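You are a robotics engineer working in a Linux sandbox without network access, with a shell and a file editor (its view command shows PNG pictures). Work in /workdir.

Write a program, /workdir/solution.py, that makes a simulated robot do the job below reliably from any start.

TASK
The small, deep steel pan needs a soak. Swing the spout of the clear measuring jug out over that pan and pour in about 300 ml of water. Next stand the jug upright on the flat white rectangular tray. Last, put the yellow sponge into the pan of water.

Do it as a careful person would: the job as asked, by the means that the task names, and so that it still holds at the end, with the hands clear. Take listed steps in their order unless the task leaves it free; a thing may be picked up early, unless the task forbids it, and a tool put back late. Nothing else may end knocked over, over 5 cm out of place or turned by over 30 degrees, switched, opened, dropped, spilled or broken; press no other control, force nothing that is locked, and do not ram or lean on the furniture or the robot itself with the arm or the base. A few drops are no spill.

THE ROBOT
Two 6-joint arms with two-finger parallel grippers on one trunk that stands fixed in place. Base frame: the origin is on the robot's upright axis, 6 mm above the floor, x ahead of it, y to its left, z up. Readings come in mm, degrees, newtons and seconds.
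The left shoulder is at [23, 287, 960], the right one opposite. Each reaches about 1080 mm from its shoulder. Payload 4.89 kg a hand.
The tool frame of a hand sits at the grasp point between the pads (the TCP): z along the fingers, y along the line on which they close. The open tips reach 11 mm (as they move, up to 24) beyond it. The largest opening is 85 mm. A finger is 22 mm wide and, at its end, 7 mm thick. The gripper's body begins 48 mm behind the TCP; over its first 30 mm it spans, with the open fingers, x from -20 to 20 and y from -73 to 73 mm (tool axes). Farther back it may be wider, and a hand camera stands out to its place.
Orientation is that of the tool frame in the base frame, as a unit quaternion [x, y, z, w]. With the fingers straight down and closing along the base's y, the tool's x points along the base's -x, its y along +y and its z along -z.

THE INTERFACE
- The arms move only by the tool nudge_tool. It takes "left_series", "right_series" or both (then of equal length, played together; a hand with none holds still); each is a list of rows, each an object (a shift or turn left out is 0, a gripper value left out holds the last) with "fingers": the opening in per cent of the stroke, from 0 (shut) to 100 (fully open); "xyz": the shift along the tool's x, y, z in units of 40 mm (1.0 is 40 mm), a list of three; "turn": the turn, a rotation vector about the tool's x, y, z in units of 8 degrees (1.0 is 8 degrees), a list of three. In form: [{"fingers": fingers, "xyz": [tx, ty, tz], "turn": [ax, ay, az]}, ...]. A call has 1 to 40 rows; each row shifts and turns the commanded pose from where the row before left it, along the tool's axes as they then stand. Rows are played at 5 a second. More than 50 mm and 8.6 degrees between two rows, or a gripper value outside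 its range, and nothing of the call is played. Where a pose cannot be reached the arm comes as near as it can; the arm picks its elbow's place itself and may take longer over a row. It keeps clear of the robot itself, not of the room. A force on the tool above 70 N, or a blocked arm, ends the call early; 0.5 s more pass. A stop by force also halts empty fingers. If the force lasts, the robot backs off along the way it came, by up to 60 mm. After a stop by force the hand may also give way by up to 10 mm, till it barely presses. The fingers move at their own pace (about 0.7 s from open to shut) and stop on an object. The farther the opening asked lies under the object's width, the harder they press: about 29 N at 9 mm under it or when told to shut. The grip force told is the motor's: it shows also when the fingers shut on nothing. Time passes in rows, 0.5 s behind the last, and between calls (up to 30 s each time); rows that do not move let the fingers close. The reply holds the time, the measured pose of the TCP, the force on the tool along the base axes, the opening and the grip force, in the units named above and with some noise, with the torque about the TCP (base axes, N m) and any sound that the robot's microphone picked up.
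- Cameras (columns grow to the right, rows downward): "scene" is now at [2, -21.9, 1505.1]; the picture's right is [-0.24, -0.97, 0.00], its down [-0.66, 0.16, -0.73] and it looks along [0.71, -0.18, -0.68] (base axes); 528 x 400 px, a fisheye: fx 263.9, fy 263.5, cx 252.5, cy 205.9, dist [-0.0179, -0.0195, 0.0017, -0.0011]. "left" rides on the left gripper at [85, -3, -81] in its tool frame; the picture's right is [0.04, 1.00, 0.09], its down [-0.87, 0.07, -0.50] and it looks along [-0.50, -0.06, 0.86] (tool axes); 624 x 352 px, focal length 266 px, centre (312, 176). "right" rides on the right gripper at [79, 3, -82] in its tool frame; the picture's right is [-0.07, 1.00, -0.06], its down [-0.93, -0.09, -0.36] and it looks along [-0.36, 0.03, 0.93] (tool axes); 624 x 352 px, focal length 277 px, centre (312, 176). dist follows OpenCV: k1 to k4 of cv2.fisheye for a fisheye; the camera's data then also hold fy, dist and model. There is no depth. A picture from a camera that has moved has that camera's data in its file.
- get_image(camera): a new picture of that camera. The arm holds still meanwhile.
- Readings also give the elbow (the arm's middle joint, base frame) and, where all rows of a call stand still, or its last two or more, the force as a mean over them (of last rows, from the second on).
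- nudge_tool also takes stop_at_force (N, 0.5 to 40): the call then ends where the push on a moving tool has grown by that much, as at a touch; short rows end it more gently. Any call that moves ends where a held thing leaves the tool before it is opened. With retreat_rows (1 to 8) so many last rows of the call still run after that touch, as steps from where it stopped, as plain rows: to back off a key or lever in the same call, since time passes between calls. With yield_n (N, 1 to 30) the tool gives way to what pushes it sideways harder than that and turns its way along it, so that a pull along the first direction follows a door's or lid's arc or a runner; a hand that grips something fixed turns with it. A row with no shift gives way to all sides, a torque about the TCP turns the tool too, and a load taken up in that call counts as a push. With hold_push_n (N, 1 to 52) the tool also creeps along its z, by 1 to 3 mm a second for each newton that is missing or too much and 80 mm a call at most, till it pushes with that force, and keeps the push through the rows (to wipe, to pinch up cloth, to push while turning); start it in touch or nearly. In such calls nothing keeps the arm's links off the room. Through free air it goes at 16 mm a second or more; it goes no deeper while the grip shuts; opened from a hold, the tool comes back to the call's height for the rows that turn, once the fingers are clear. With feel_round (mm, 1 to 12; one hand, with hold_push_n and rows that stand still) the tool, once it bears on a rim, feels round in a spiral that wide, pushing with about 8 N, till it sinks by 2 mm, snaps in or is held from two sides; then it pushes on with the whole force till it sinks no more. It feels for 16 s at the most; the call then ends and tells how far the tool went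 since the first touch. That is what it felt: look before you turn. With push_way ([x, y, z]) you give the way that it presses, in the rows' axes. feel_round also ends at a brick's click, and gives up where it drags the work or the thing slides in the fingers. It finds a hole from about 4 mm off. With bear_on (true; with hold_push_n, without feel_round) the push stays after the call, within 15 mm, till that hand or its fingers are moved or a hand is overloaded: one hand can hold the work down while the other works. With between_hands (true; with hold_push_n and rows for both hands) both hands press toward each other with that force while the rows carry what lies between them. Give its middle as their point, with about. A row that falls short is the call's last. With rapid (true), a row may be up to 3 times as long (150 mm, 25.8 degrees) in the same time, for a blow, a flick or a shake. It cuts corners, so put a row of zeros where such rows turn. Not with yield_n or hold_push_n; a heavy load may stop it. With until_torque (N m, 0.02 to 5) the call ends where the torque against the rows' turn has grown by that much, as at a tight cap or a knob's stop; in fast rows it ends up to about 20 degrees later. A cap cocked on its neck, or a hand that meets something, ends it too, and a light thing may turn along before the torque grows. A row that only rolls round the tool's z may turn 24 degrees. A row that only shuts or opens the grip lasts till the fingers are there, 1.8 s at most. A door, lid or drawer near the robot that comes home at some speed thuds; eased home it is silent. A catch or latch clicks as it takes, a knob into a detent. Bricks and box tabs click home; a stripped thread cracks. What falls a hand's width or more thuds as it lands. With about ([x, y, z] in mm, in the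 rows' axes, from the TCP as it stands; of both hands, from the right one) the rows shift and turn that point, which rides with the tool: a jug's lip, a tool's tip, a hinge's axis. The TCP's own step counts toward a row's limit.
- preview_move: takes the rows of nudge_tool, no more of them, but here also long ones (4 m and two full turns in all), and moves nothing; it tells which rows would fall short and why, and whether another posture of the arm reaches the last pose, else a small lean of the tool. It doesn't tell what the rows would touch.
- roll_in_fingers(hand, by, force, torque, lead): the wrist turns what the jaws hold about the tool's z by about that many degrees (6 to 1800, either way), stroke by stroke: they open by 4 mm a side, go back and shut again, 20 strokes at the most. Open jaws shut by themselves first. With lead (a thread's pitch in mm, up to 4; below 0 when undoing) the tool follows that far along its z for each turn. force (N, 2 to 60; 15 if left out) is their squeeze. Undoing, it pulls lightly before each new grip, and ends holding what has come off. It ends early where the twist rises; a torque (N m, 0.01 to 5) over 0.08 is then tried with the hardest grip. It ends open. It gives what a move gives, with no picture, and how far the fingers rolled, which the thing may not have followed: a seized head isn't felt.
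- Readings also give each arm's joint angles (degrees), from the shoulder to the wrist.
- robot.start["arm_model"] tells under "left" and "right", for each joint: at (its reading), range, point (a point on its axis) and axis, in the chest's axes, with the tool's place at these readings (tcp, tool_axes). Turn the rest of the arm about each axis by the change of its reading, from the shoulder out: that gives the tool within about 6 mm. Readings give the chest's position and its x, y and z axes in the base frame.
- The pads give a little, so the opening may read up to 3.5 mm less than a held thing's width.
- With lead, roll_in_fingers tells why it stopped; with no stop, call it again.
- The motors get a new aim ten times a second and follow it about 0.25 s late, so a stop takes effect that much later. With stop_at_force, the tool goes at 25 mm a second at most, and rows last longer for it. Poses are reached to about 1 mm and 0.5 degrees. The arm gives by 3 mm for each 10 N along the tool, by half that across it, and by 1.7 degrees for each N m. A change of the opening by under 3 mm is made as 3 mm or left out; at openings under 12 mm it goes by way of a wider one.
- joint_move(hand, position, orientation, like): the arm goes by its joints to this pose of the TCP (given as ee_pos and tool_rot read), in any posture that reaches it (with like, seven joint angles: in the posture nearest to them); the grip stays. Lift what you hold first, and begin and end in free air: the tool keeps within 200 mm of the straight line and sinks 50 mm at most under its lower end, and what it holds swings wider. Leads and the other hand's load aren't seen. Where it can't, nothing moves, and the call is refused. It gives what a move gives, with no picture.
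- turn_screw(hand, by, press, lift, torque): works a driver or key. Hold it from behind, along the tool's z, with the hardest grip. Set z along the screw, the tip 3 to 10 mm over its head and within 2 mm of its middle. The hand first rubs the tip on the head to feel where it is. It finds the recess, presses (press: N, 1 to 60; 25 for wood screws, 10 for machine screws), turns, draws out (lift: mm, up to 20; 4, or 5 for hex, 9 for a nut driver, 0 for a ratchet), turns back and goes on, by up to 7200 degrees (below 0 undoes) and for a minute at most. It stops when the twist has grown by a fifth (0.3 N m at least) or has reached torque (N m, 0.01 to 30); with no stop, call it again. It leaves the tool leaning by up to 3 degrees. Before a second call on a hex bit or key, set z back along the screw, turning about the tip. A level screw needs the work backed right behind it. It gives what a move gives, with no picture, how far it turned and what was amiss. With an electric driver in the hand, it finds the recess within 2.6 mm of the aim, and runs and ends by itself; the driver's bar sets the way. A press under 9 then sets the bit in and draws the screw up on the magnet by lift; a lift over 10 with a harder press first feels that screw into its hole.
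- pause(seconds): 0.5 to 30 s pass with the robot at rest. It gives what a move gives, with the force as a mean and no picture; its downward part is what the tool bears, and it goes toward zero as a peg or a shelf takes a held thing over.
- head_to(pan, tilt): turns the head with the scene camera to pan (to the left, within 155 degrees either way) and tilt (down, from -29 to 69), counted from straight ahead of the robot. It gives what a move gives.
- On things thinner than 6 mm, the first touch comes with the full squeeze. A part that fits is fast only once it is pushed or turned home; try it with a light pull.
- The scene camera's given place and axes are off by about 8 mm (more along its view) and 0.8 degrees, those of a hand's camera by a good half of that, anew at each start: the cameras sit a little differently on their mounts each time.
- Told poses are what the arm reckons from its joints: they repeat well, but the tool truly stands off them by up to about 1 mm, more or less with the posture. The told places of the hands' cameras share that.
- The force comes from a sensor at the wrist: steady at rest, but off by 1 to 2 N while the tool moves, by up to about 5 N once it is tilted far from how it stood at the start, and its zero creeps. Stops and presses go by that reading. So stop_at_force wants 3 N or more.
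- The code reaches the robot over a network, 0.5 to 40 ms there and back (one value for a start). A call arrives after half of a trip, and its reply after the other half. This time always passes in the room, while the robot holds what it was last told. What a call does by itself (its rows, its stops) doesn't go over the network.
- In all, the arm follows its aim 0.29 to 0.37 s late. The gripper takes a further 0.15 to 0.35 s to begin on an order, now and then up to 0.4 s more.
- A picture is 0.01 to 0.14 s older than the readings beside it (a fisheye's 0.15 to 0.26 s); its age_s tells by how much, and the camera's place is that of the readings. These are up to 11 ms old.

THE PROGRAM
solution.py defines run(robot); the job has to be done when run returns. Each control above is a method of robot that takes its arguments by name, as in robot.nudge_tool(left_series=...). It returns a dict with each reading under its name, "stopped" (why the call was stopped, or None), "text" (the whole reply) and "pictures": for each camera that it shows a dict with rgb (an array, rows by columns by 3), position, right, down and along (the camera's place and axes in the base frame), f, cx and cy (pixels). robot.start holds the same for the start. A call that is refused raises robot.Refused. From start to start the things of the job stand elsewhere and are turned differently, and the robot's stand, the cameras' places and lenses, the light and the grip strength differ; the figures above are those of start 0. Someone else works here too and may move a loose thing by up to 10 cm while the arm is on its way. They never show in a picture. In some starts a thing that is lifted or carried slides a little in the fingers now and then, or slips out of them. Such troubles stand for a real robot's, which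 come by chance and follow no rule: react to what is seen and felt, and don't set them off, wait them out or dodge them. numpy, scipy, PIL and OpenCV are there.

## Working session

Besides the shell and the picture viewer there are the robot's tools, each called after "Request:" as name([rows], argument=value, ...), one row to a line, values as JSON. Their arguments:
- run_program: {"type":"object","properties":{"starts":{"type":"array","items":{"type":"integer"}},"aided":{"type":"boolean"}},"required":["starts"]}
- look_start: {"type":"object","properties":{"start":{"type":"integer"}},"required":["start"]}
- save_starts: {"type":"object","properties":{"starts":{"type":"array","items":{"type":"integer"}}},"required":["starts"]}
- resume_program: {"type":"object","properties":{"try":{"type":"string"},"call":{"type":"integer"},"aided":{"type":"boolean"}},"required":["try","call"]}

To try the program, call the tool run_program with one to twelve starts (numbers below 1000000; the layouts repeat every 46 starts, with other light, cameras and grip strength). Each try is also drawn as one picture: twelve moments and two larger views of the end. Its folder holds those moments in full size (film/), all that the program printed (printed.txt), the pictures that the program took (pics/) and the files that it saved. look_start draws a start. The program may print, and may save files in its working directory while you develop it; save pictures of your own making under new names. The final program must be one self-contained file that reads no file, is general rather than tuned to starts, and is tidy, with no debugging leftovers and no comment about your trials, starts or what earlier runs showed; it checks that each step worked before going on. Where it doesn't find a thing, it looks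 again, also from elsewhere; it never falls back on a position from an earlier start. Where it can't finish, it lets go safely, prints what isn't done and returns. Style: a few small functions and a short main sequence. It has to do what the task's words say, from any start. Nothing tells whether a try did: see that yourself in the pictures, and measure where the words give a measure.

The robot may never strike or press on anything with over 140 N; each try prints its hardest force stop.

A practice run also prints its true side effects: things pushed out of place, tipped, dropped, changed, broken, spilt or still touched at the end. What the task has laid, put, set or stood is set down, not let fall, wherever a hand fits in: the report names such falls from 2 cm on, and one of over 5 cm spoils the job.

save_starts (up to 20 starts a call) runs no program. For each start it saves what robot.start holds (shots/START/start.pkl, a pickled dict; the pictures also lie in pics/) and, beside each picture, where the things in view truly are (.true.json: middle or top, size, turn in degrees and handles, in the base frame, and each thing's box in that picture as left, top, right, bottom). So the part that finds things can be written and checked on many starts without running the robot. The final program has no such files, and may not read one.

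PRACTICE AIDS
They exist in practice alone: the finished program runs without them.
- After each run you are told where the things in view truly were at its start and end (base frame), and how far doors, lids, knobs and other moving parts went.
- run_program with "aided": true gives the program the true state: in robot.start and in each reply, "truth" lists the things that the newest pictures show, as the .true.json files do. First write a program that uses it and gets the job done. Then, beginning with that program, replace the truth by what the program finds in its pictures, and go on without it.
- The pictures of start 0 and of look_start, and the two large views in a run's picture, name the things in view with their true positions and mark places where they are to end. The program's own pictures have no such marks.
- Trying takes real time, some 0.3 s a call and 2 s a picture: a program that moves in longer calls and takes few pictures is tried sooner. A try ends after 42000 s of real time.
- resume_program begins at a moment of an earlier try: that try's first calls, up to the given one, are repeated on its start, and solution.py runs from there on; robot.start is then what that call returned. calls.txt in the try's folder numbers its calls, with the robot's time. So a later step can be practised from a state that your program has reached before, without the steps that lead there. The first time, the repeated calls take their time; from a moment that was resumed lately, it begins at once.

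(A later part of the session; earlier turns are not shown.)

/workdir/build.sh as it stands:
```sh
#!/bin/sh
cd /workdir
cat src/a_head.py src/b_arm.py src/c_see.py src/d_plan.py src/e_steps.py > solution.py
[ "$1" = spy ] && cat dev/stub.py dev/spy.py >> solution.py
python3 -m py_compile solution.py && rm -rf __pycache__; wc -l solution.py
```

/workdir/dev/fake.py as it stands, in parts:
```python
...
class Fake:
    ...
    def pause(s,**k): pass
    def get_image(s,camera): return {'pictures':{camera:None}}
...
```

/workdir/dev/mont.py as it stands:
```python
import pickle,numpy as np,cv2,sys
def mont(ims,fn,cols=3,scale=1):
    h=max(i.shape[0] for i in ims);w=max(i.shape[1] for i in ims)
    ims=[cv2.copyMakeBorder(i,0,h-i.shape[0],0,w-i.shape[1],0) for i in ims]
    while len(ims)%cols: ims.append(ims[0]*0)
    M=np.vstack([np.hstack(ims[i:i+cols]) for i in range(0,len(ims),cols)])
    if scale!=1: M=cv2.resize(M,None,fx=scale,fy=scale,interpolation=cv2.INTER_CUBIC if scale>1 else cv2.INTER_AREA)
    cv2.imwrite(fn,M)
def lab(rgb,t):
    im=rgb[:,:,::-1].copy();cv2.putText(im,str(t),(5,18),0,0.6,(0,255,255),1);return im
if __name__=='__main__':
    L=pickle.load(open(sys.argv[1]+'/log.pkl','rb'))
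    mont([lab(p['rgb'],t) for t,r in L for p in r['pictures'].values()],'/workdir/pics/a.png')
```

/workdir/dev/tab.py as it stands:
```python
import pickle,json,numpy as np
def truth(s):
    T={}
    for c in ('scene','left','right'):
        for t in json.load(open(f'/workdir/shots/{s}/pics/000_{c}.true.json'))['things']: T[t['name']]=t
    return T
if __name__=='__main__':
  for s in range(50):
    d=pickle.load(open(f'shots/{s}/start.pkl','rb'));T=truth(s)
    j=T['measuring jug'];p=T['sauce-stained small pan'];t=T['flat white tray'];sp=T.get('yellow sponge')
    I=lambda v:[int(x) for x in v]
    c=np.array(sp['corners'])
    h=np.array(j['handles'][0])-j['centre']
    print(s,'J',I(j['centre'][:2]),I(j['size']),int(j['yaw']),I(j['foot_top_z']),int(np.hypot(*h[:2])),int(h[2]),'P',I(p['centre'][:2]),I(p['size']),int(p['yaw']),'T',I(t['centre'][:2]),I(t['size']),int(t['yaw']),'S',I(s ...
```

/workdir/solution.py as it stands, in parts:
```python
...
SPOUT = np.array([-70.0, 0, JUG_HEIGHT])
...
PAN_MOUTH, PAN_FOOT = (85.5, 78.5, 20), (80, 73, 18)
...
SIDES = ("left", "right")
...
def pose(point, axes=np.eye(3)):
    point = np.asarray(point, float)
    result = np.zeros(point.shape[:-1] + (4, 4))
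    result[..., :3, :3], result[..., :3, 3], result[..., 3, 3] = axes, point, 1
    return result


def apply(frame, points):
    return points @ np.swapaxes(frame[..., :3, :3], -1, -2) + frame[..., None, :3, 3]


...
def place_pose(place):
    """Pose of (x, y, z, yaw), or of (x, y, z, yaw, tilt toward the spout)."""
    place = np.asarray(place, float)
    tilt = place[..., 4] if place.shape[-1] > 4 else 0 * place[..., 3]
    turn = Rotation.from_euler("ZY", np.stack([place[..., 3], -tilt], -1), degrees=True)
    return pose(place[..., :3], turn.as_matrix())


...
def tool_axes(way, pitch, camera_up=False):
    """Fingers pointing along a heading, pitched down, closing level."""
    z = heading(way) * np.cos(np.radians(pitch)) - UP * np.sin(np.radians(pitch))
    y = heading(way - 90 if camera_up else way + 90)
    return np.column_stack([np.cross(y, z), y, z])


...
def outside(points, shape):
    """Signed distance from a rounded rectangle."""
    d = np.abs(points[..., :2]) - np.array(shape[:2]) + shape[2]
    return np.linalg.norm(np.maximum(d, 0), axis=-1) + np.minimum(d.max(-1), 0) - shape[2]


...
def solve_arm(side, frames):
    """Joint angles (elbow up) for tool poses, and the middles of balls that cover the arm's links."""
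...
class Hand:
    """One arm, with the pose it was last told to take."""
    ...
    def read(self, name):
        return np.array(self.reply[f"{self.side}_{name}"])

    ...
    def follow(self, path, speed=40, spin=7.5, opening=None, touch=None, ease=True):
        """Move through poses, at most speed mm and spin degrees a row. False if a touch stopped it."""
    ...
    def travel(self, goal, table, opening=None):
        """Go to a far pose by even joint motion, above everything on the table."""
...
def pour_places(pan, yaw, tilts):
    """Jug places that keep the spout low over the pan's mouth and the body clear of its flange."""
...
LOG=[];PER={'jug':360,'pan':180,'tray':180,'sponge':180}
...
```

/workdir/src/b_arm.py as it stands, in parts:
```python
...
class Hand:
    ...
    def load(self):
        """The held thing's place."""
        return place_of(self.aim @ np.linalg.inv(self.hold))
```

View /workdir/runs/009_start42/film.png

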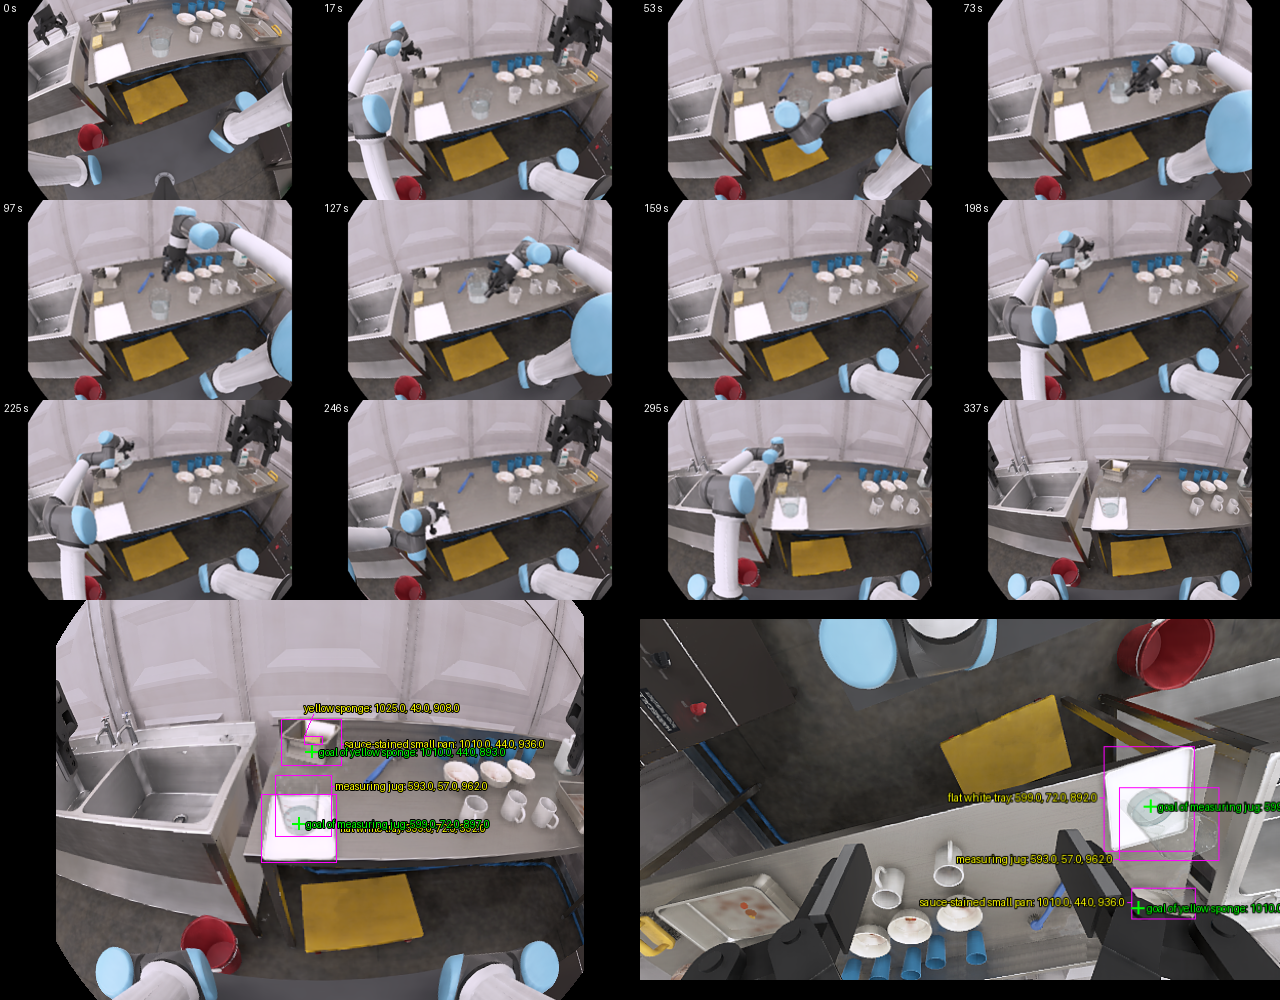

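```bash
cd /workdir && cat > dev/shown.py <<'E'
import sys,pickle
sys.path.insert(0,'/workdir/dev')
from mont import *
ims=[]
for a in sys.argv[3:]:
    r,ns=a.split(':');L=pickle.load(open(f'/workdir/runs/{r}/log.pkl','rb'));ns=ns.split(',')
    ims+=[lab(p['rgb'],f"{r} {x.get('n')} {t}") for t,x in L for p in x['pictures'].values() if str(x.get('n')) in ns or t in ns]
mont(ims,'/workdir/pics/a.png',int(sys.argv[1]),float(sys.argv[2]))
E
python3 dev/shown.py 2 1.5 009_start42:6,109,111,113 008_start42:pan2 009_start0:67 009_start13:68 008_start13:pan2
```

```text
(no output)
```

View /workdir/pics/a.png

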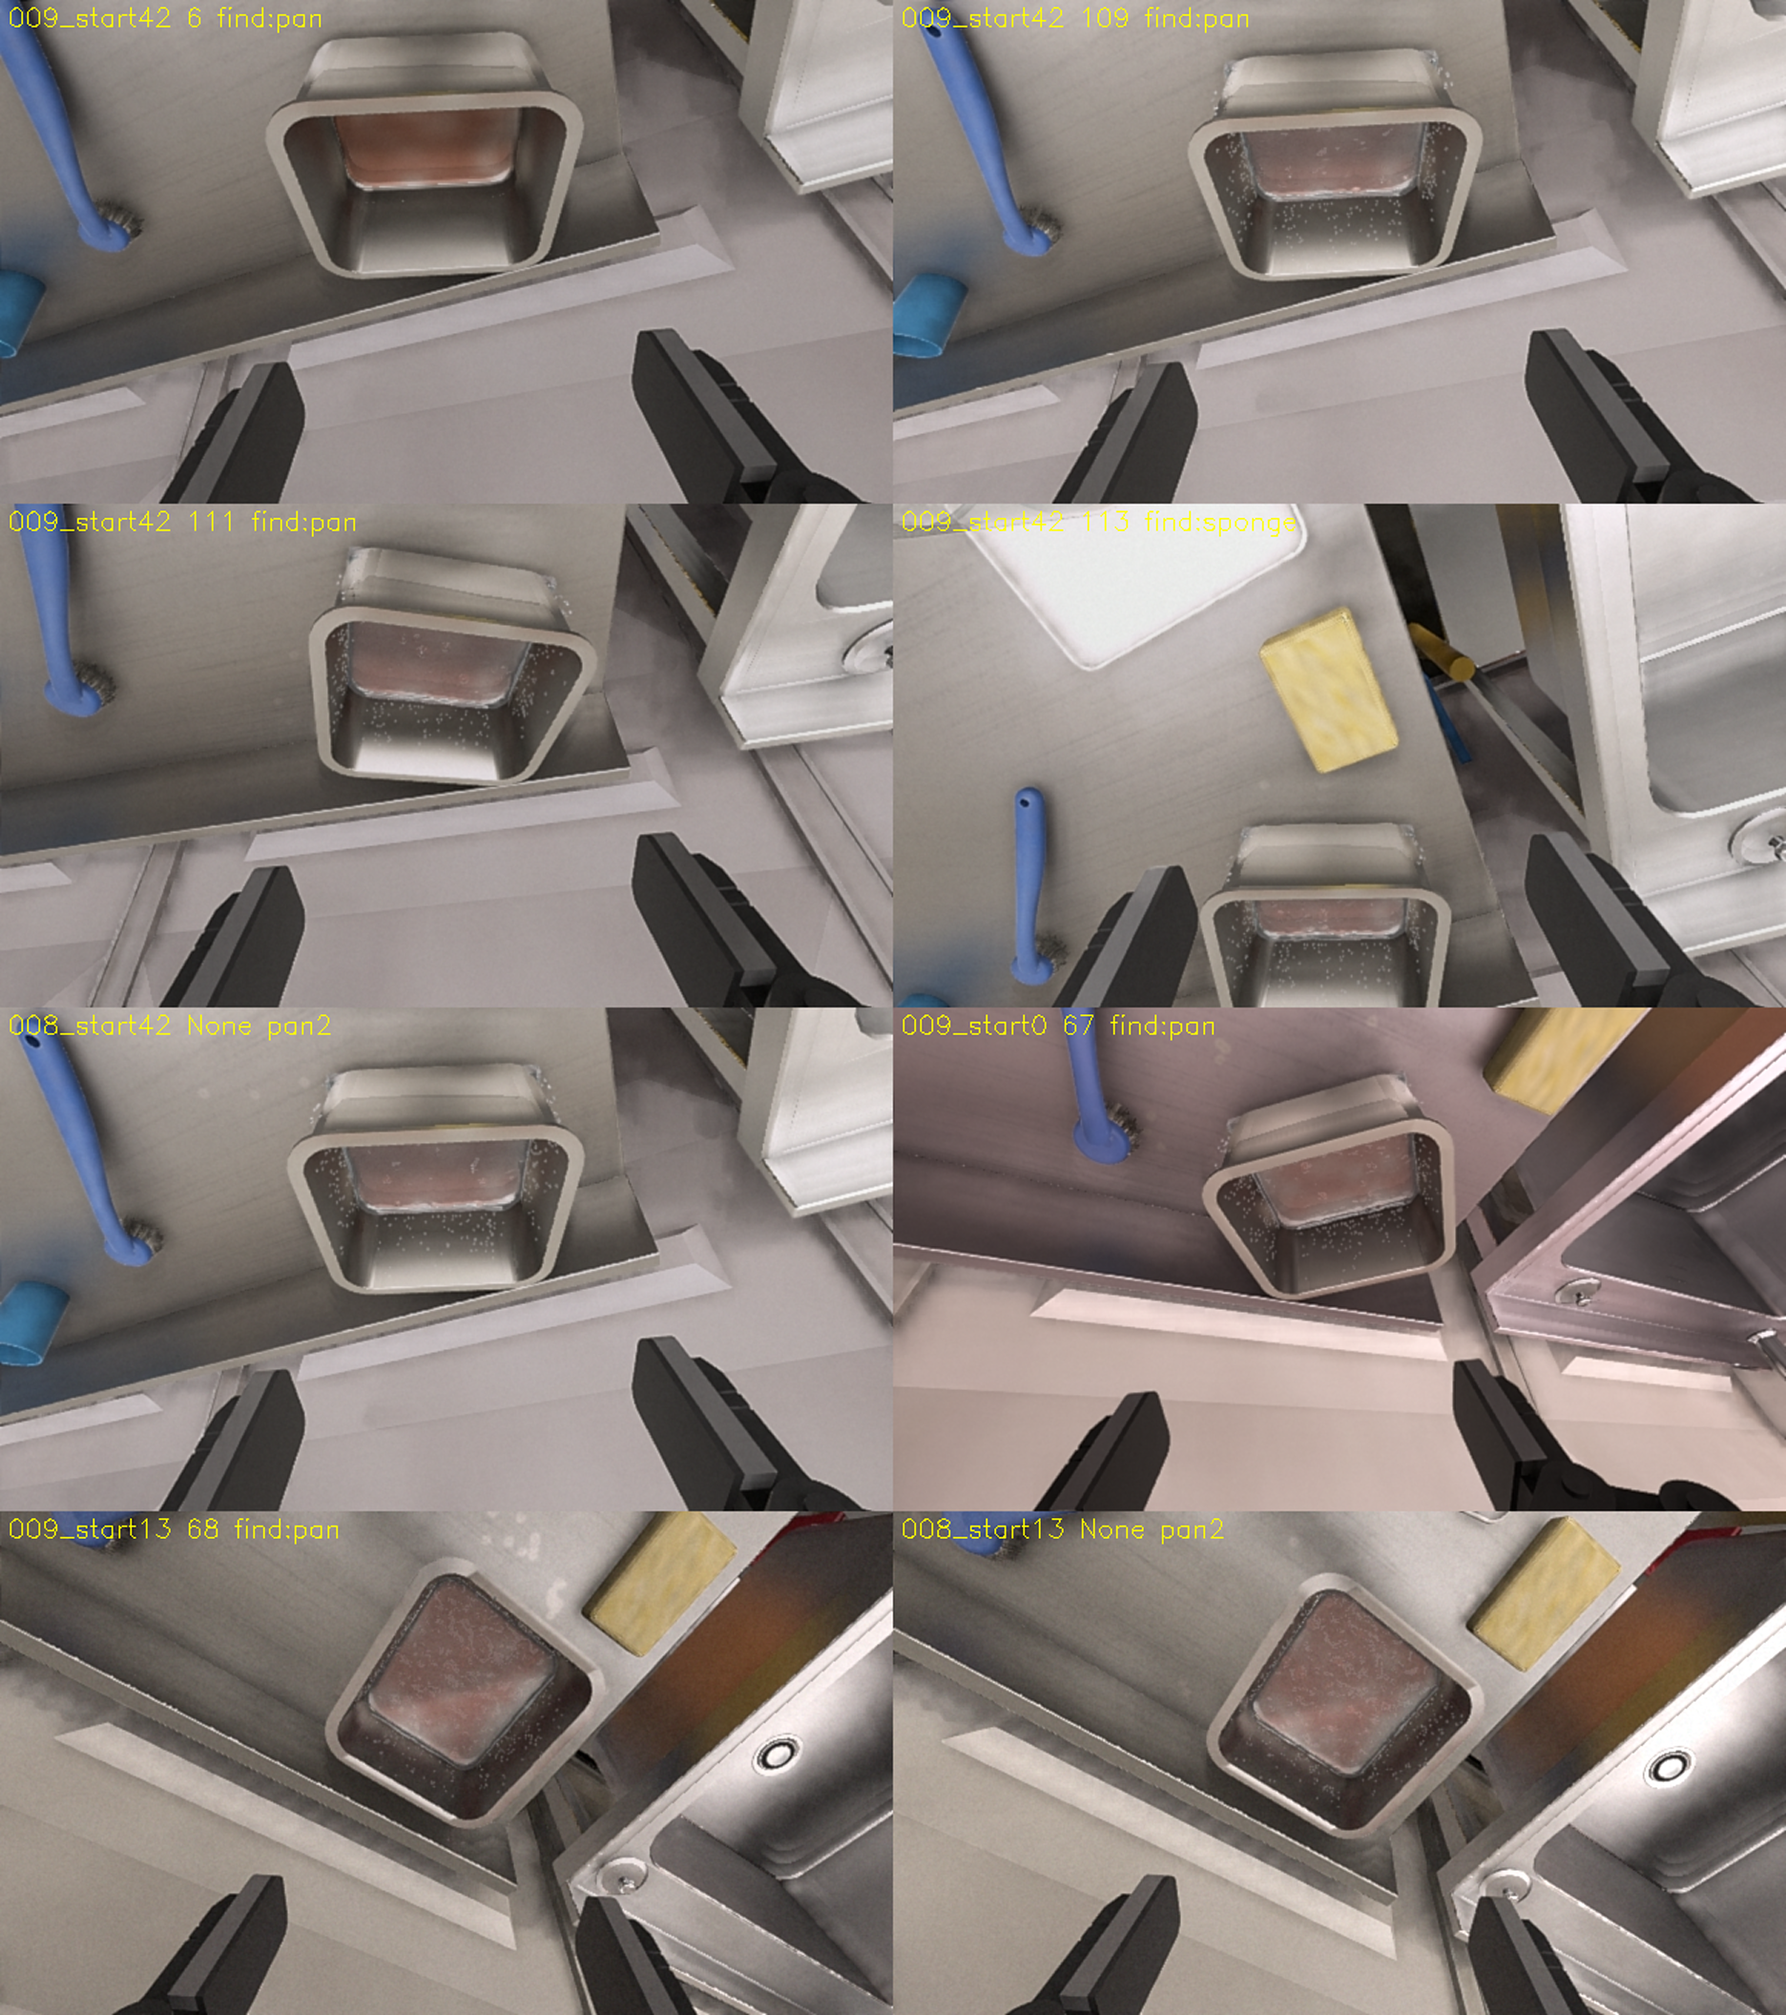

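```bash
cd /workdir && sed -n 76,95p runs/009_start42/calls.txt; printf 'def run(robot):\n    print(robot.start.keys(), robot.start.get("truth"))\n' > solution.py; cd dev; python3 - <<'E'
from fake import *
pan=np.array([1008,42.3,889.6,65.])
for p in pour_places(pan,250,[25,40,45,49,53,57,61,65,70]):
    s=apply(place_pose(p),SPOUT);print(p,s-pan[:3],outside(apply(np.linalg.inv(place_pose(pan)),s),PAN_MOUTH))
old={};exec(open('../runs/008_start42/solution.py').read(),old)
for p in old['pour_places'](pan-[0,0,3.6,0],250,[25,40,45,49,53,57,61,65,70]): print(p,apply(place_pose(p),SPOUT)-pan[:3])
E
grep pour ../runs/008_start42/printed.txt
```

```text
76 200.5 s pause
77 201.5 s pause
78 202.5 s pause
79 202.6 s get_image
80 206.0 s nudge_tool
81 213.4 s nudge_tool
82 216.0 s pause
83 219.9 s nudge_tool
84 220.9 s pause
85 221.9 s pause
86 223.0 s pause
87 224.0 s pause
88 225.1 s pause
89 226.1 s pause
90 227.1 s pause
91 228.2 s pause
92 228.2 s get_image
93 233.4 s nudge_tool
94 233.4 s get_image
95 235.2 s nudge_tool
[ 935.  -99. 1050.  250.   25.] [[-31. -24. 262.]] [-50.]
[ 927. -120.  991.  250.   40.] [[-31. -24. 168.]] [-50.]
[ 925. -125.  995.  250.   45.] [[-31. -24. 158.]] [-50.]
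[ 924. -128.  998.  250.   49.] [[-31. -24. 151.]] [-50.]
[ 923. -131. 1002.  250.   53.] [[-31. -24. 143.]] [-50.]
[ 923. -132. 1008.  250.   57.] [[-31. -24. 138.]] [-50.]
[ 922. -133. 1013.  250.   61.] [[-31. -24. 132.]] [-50.]
[ 922. -133. 1019.  250.   65.] [[-31. -24. 127.]] [-50.]
[ 923. -133. 1027.  250.   70.] [[-31. -24. 121.]] [-50.]
[ 935.  -99. 1043.  250.   25.] [[-31. -24. 255.]]
[ 927. -120.  994.  250.   40.] [[-31. -24. 170.]]
[ 925. -125.  997.  250.   45.] [[-31. -24. 161.]]
[ 924. -128. 1000.  250.   49.] [[-31. -24. 153.]]
[ 923. -131. 1004.  250.   53.] [[-31. -24. 146.]]
[ 923. -132. 1010.  250.   57.] [[-31. -24. 141.]]
[ 922. -133. 1015.  250.   61.] [[-31. -24. 135.]]
[ 922. -133. 1021.  250.   65.] [[-31. -24. 130.]]
[ 923. -133. 1030.  250.   70.] [[-31. -24. 124.]]
pour left [ 936.  -98. 1043.  250.   25.] dn
RESULT mass 673 end 63.0 poured 317 left 357
```

Request:
resume_program(try="009_start42", call=78, aided=true)

```text
start 42: the program ran to its end; ended at 203 s after 0 calls; force stops 0; side effects: measure is still touched; picture: runs/010_start42/film.png
truly, at the start (base frame, mm): measuring jug middle [555.0, -206.0, 958.0], turned 82.0 degrees; sauce-stained small pan middle [1009.0, 44.0, 936.0], turned 65.0 degrees; flat white tray middle [599.0, 72.0, 892.0], turned -89.0 degrees; yellow sponge middle [824.0, 139.0, 904.0]
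truly, at the end (base frame, mm): measuring jug middle [940.0, -89.0, 1114.0], turned -110.0 degrees; sauce-stained small pan middle [1009.0, 44.0, 936.0], turned 65.0 degrees; flat white tray middle [599.0, 72.0, 892.0], turned -89.0 degrees; yellow sponge middle [824.0, 139.0, 904.0]; dish brush middle [886.0, -226.0, 906.0], turned -41.0 degrees
dict_keys(['stopped', 'text', 'clock', 'left_ee_pos', 'left_tool_rot', 'left_wrist_force', 'left_mean force', 'left_torque', 'left_gripper_width', 'left_finger_force', 'left_joint angles', 'left_elbow', 'right_ee_pos', 'right_tool_rot', 'right_wrist_force', 'right_mean force', 'right_torque', 'right_gripper_width', 'right_finger_force', 'right_joint angles', 'right_elbow', 'chest position', 'chest axes', 'head pan, tilt', 'truth', 'pictures', 'arm_model']) [{'name': 'measuring jug', 'centre': [940.0, -89.0, 1114.0], 'size': [173.0, 120.0, 145.0], 'yaw': -110.0, 'tilt': 28, 'foot_top_z': [1009.0, 1219.0], 'handles': [[917.0, -152.0, 1158.0]]}, {'name': 'sauce-stained small pan', 'centre': [1009.0, 44.0, 936.0], 'size': [176.0, 162.0, 100.0], 'yaw': 65.0, 'tilt': 0, 'foot_top_z': [886.0, 986.0]}, {'name': 'flat white tray', 'centre': [599.0, 72.0, 892.0], 'size': [200.0, 260.0, 12.0], 'yaw': -89.0, 'tilt': 0, 'foot_top_z': [886.0, 898.0]}, {'name': 'yellow sponge', 'centre': [824.0, 139.0, 904.0], 'corners': [[875.0, 104.0, 906.0], [879.0, 169.0, 901.0], [773.0, 175.0, 906.0], [769.0, 110.0, 906.0]], 'top_z': 921.0}, {'name': 'dish brush', 'centre': [886.0, -226.0, 906.0], 'size': [250.0, 50.0, 39.0], 'yaw': -41.0, 'tilt': 0, 'foot_top_z': [886.0, 925.0], 'handles': [[836.0, -185.0, 899.0]]}]
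```

```bash
cd /workdir && cat > dev/x1.py <<'E'

import pickle
def run(robot):
    global lens_error
    H={}
    for s in SIDES:
        robot.start['pictures'][s]=robot.get_image(camera=s)['pictures'][s];H[s]=Hand(robot,s)
    L,R=H['left'],H['right'];LOG=[]
    pan=np.array([1008.2,42.3,889.6,65.]);yaw=250
    hold=np.linalg.inv(place_pose(pour_places(pan,yaw,[25])[0]))@L.aim
    def snap(t): LOG.append((t,dict(robot.get_image(camera='right'),n=0)))
    R.travel(pose([1010,-300,1130],tool_axes(75,35,True)),886,85)
    P=lambda a,b:place_pose(pour_places(pan,yaw,np.linspace(a,b,12)))@hold
    L.follow(P(25,41),15,2.5);snap('41')
    for a,b in((41,51),(51,55),(55,59),(59,63.4)):
        L.follow(P(a,b),10,0.7,ease=False);snap(str(b))
    for i in range(3): robot.pause(seconds=0.5);snap('p')
    L.follow(P(63.4,50),15,3);snap('50');L.follow(P(50,25),15,3);snap('25')
    pickle.dump(LOG,open('log.pkl','wb'))
E
sh build.sh; cat dev/x1.py >> solution.py; cd dev; python3 -c "
from fake import *
for w in (75,60,45): print(solve_arm('right',pose([1010,-300,1130],tool_axes(w,35,True)))[0],solve_arm('right',pose([900,-330,1130],tool_axes(w,35,True)))[0])"
```

```text
971 solution.py
[-13.  69.   0.  72.  35.  93.] [-17.  43.  46.  86.  35.  86.]
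[-13.  58.  26. 107.  39. 119.] [-17.  36.  63. 118.  37. 112.]
[-11.  51.  42. 132.  47. 140.] [-15.  33.  73. 141.  45. 135.]
```

```bash
cd /workdir && sed -i 's/pose(\[1010,-300,1130\],tool_axes(75,35,True))/pose([1000,-330,1090],tool_axes(65,20,True))/' dev/x1.py; sh build.sh; cat dev/x1.py >> solution.py
```

```text
971 solution.py
```

Request:
resume_program(try="009_start42", call=78, aided=true)

```text
start 42: the program ran to its end; ended at 230 s after 23 calls; force stops 0; side effects: measure is still touched; picture: runs/011_start42/film.png
truly, at the start (base frame, mm): measuring jug middle [555.0, -206.0, 958.0], turned 82.0 degrees; sauce-stained small pan middle [1009.0, 44.0, 936.0], turned 65.0 degrees; flat white tray middle [599.0, 72.0, 892.0], turned -89.0 degrees; yellow sponge middle [824.0, 139.0, 904.0]
truly, at the end (base frame, mm): measuring jug middle [940.0, -89.0, 1114.0], turned -110.0 degrees; sauce-stained small pan middle [1009.0, 44.0, 936.0], turned 65.0 degrees; flat white tray middle [599.0, 72.0, 892.0], turned -89.0 degrees; yellow sponge middle [824.0, 139.0, 904.0]; dish brush middle [886.0, -226.0, 906.0], turned -41.0 degrees; dirty reusable beaker middle [980.0, -511.0, 929.0], turned -59.0 degrees; dirty soup bowl middle [796.0, -506.0, 914.0], turned -78.0 degrees; dirty reusable beaker middle [956.0, -646.0, 929.0], turned -125.0 degrees
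```

```bash
cd /workdir && python3 dev/shown.py 3 1 011_start42:0
```

```text
(no output)
```

View /workdir/pics/a.png

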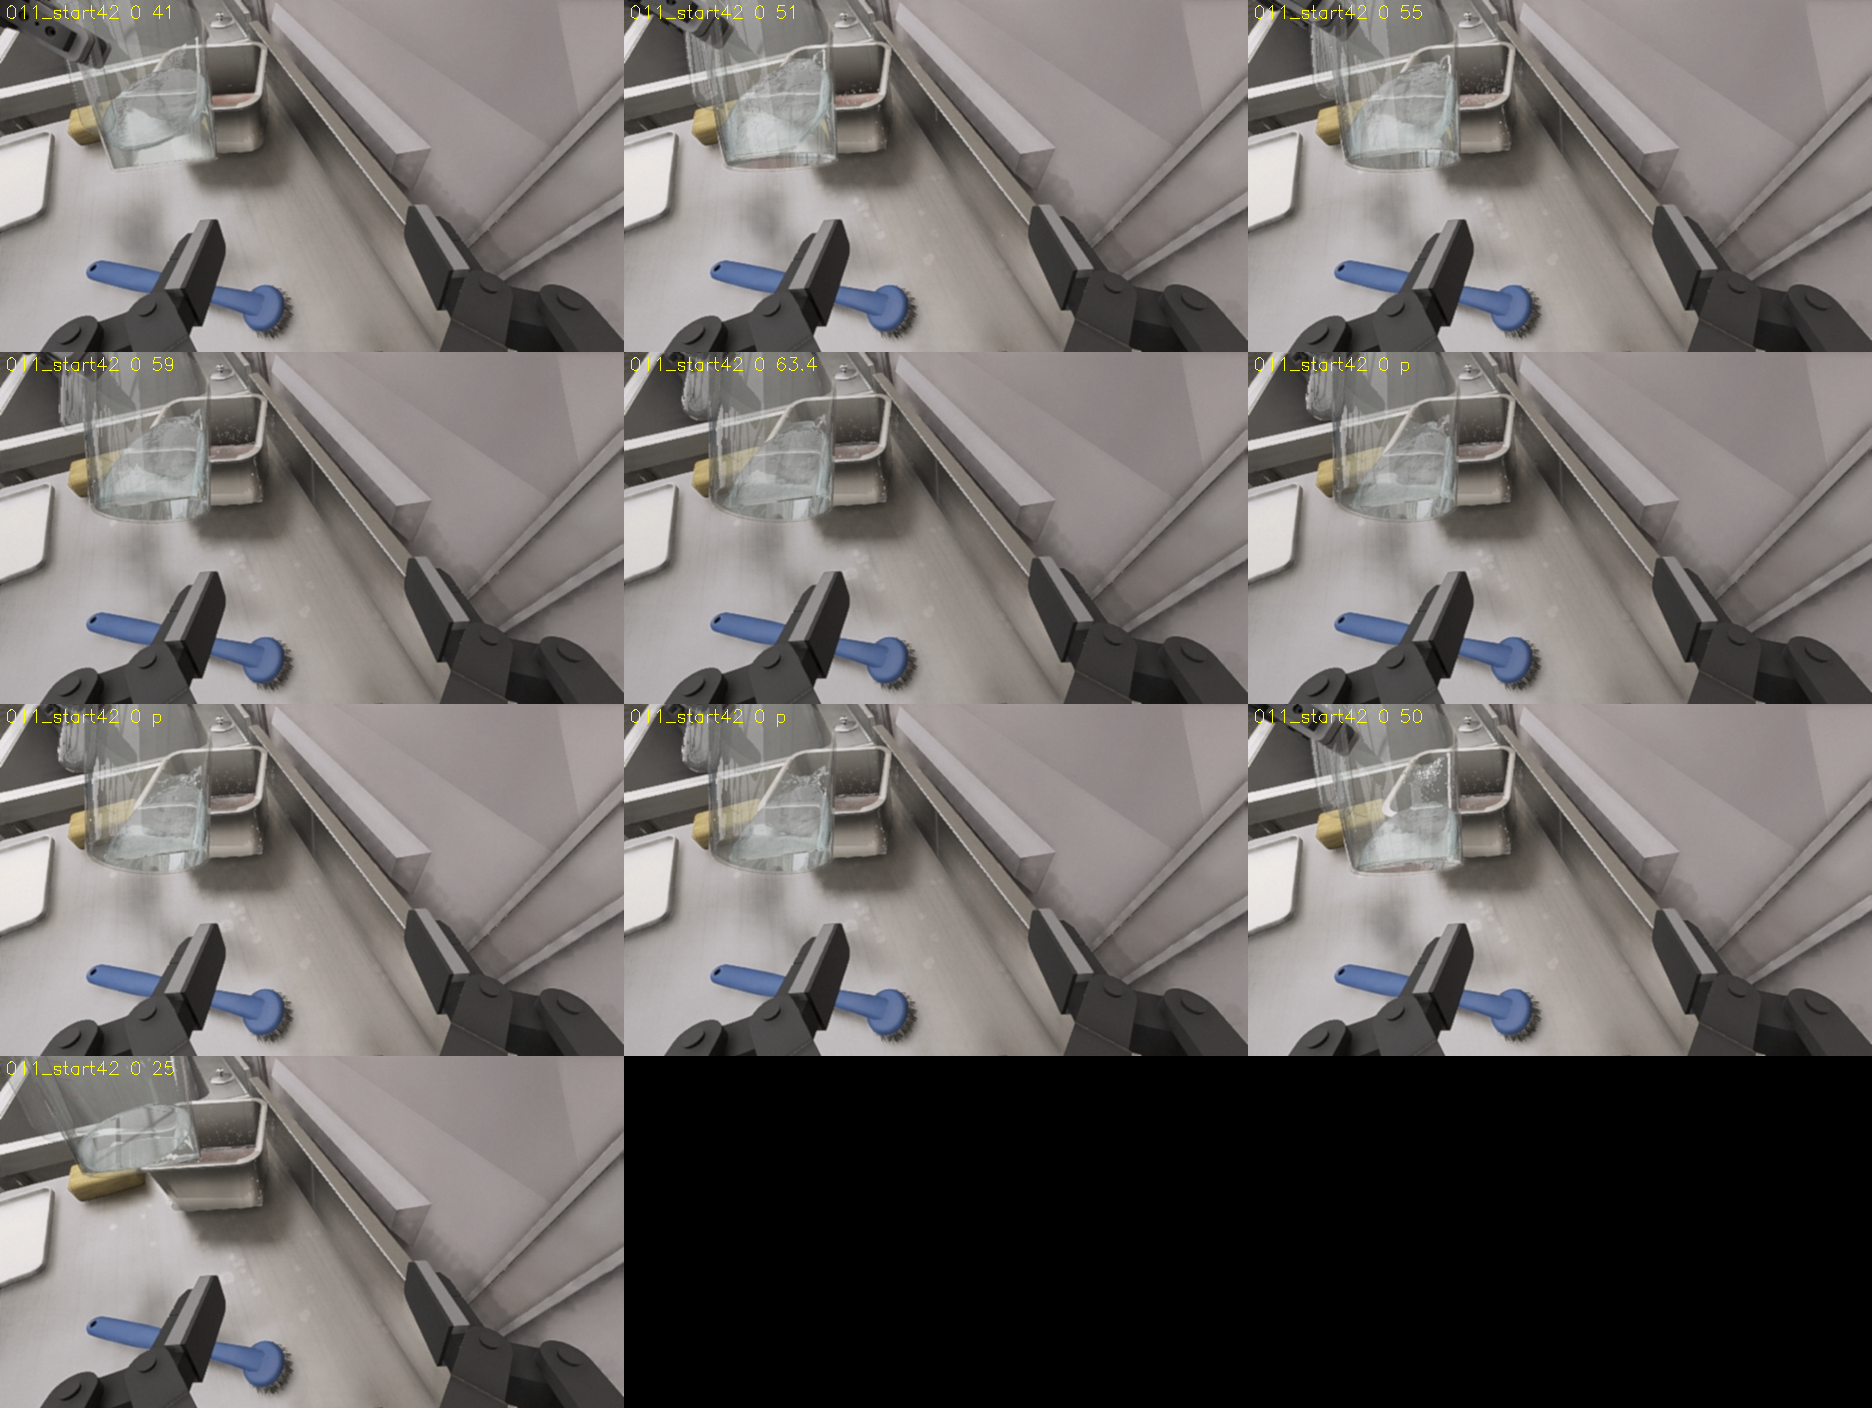

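```bash
cd /workdir && printf 'def run(robot):\n    pass\n' > solution.py; cd dev; python3 - <<'E'
import pickle,numpy as np,cv2
from mont import *
L=pickle.load(open('../runs/011_start42/log.pkl','rb'))
I=[cv2.GaussianBlur(x['pictures']['right']['rgb'].astype(np.float32),(0,0),.8) for t,x in L]
ims=[lab(np.clip(128+6*(b-a*np.median(b/(a+1))),0,255).astype(np.uint8)[:300,50:450],L[i+1][0]) for i,(a,b) in enumerate(zip(I,I[1:]))]
mont(ims,'../pics/a.png',3,1.5)
E
```

```text
(no output)
```

Request:
resume_program(try="009_start42", call=91, aided=true)

```text
start 42: the program ran to its end; ended at 228 s after 0 calls; force stops 0; side effects: measure is still touched; picture: runs/012_start42/film.png
truly, at the start (base frame, mm): measuring jug middle [555.0, -206.0, 958.0], turned 82.0 degrees; sauce-stained small pan middle [1009.0, 44.0, 936.0], turned 65.0 degrees; flat white tray middle [599.0, 72.0, 892.0], turned -89.0 degrees; yellow sponge middle [824.0, 139.0, 904.0]
truly, at the end (base frame, mm): measuring jug middle [940.0, -90.0, 1114.0], turned -110.0 degrees; sauce-stained small pan middle [1009.0, 44.0, 936.0], turned 65.0 degrees; flat white tray middle [599.0, 72.0, 892.0], turned -89.0 degrees; yellow sponge middle [824.0, 139.0, 904.0]; dish brush middle [886.0, -226.0, 906.0], turned -41.0 degrees
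```

View /workdir/pics/a.png

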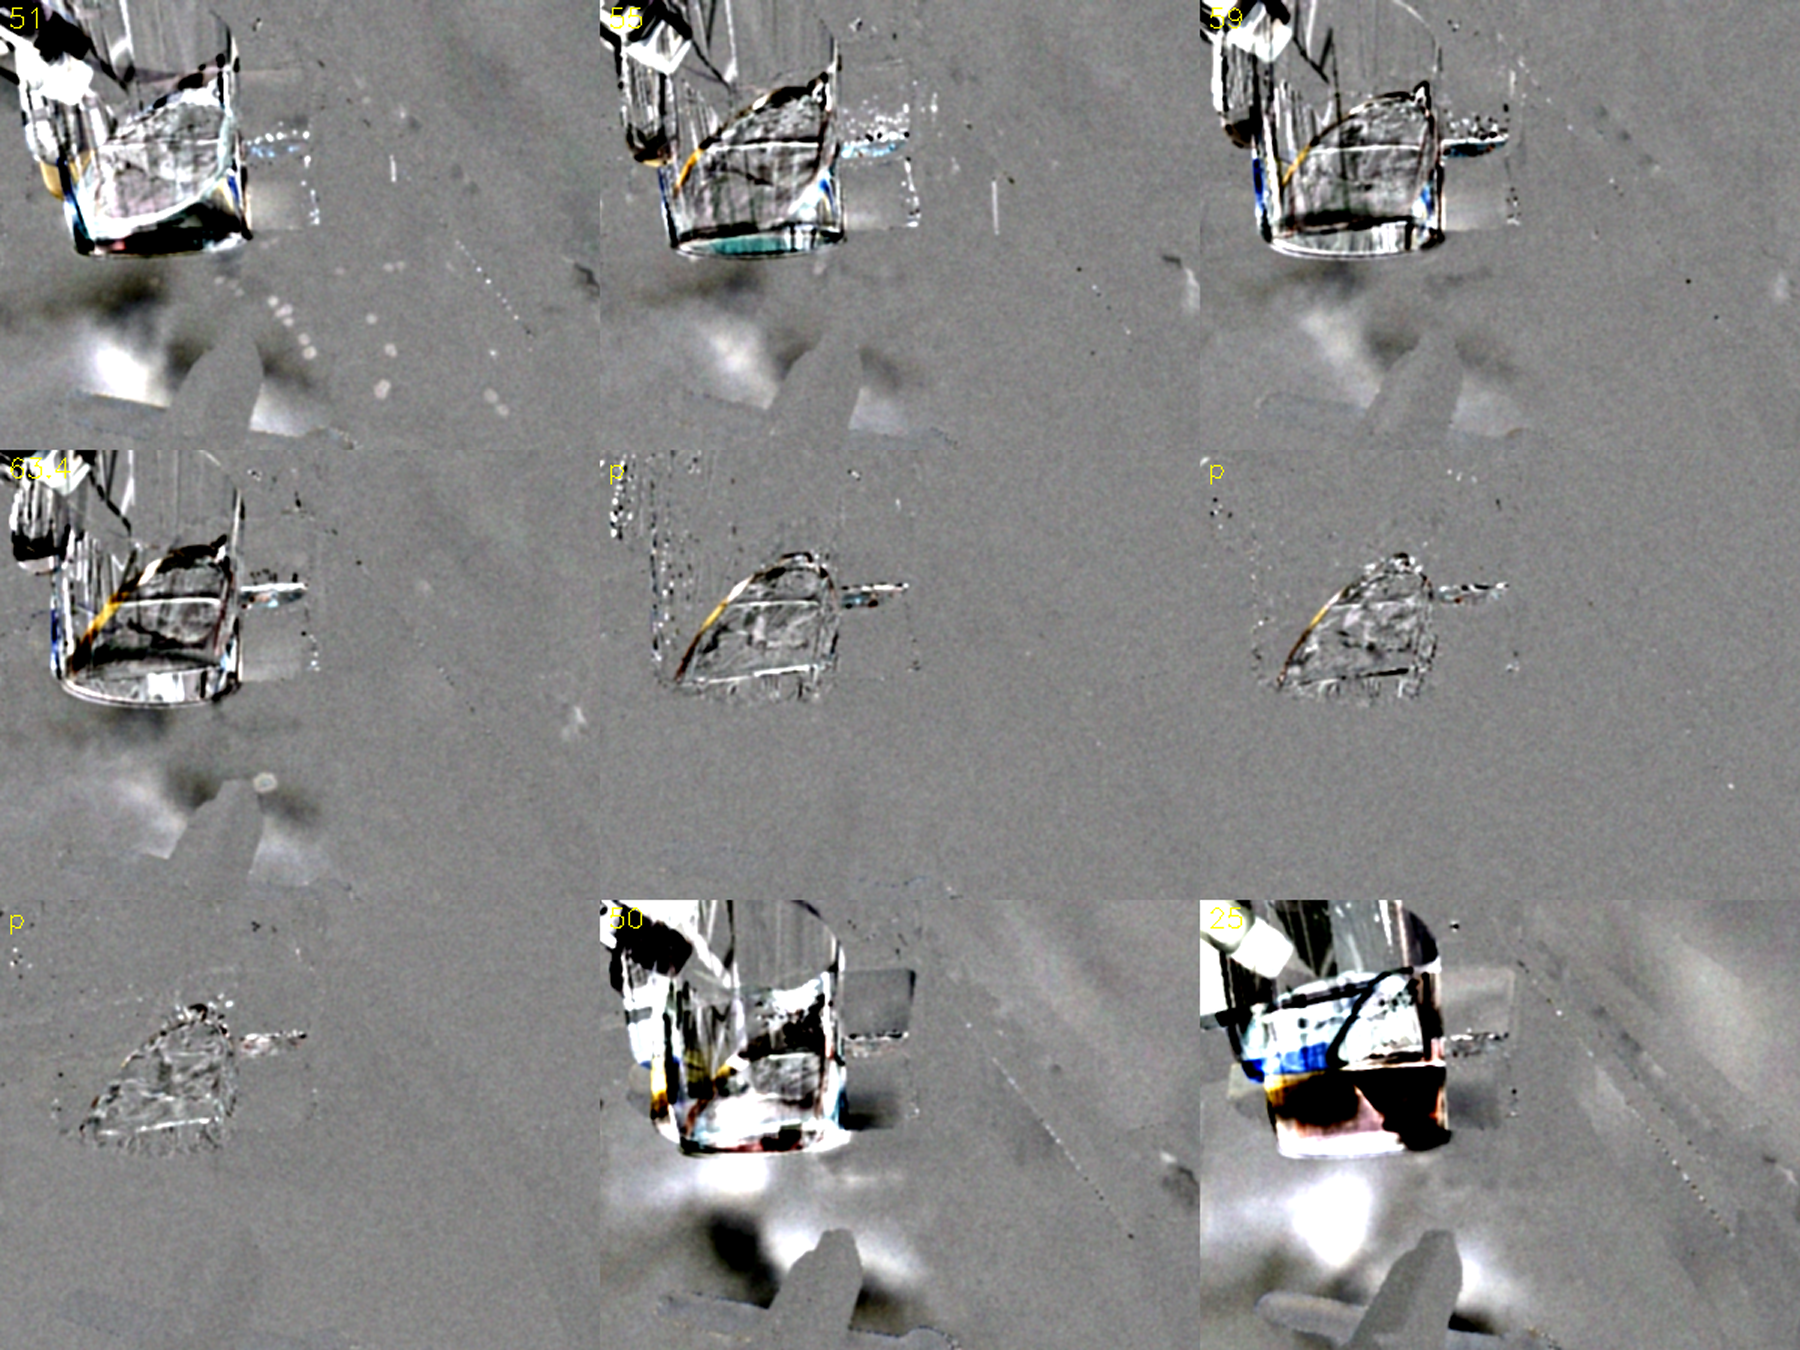

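Request:
resume_program(try="009_start42", call=125, aided=true)

```text
start 42: the program ran to its end; ended at 310 s after 0 calls; force stops 0; side effects: sponge is still touched; picture: runs/013_start42/film.png
truly, at the start (base frame, mm): measuring jug middle [555.0, -206.0, 958.0], turned 82.0 degrees; sauce-stained small pan middle [1009.0, 44.0, 936.0], turned 65.0 degrees; flat white tray middle [599.0, 72.0, 892.0], turned -89.0 degrees; yellow sponge middle [824.0, 139.0, 904.0]
truly, at the end (base frame, mm): measuring jug middle [593.0, 57.0, 962.0], turned -125.0 degrees; sauce-stained small pan middle [1009.0, 44.0, 936.0], turned 65.0 degrees; flat white tray middle [599.0, 72.0, 892.0], turned -89.0 degrees; yellow sponge middle [1003.0, 44.0, 1066.0]; dish brush middle [886.0, -226.0, 906.0], turned -41.0 degrees
```

Request:
resume_program(try="009_start42", call=129, aided=true)

```text
start 42: the program ran to its end; ended at 327 s after 0 calls; force stops 0; side effects: spilled 20 ml or g; something was spilt; picture: runs/014_start42/film.png
truly, at the start (base frame, mm): measuring jug middle [555.0, -206.0, 958.0], turned 82.0 degrees; sauce-stained small pan middle [1009.0, 44.0, 936.0], turned 65.0 degrees; flat white tray middle [599.0, 72.0, 892.0], turned -89.0 degrees; yellow sponge middle [824.0, 139.0, 904.0]
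truly, at the end (base frame, mm): measuring jug middle [593.0, 57.0, 962.0], turned -125.0 degrees; sauce-stained small pan middle [1010.0, 44.0, 936.0], turned 65.0 degrees; flat white tray middle [599.0, 72.0, 892.0], turned -89.0 degrees; yellow sponge middle [1025.0, 49.0, 908.0]; dish brush middle [886.0, -226.0, 906.0], turned -41.0 degrees
```

```bash
cd /workdir; cat solution.py; sed -n 120,133p runs/009_start42/calls.txt; python3 dev/shown.py 2 1.5 009_start42:109,111,125,130,132,104
```

```text
def run(robot):
    pass
120 299.6 s nudge_tool
121 301.6 s nudge_tool
122 303.7 s nudge_tool
123 306.4 s nudge_tool
124 309.7 s nudge_tool
125 309.7 s get_image
126 316.4 s nudge_tool
127 318.1 s nudge_tool
128 321.6 s nudge_tool
129 327.3 s nudge_tool
130 327.3 s get_image
131 329.5 s nudge_tool
132 329.6 s get_image
133 336.5 s nudge_tool
```

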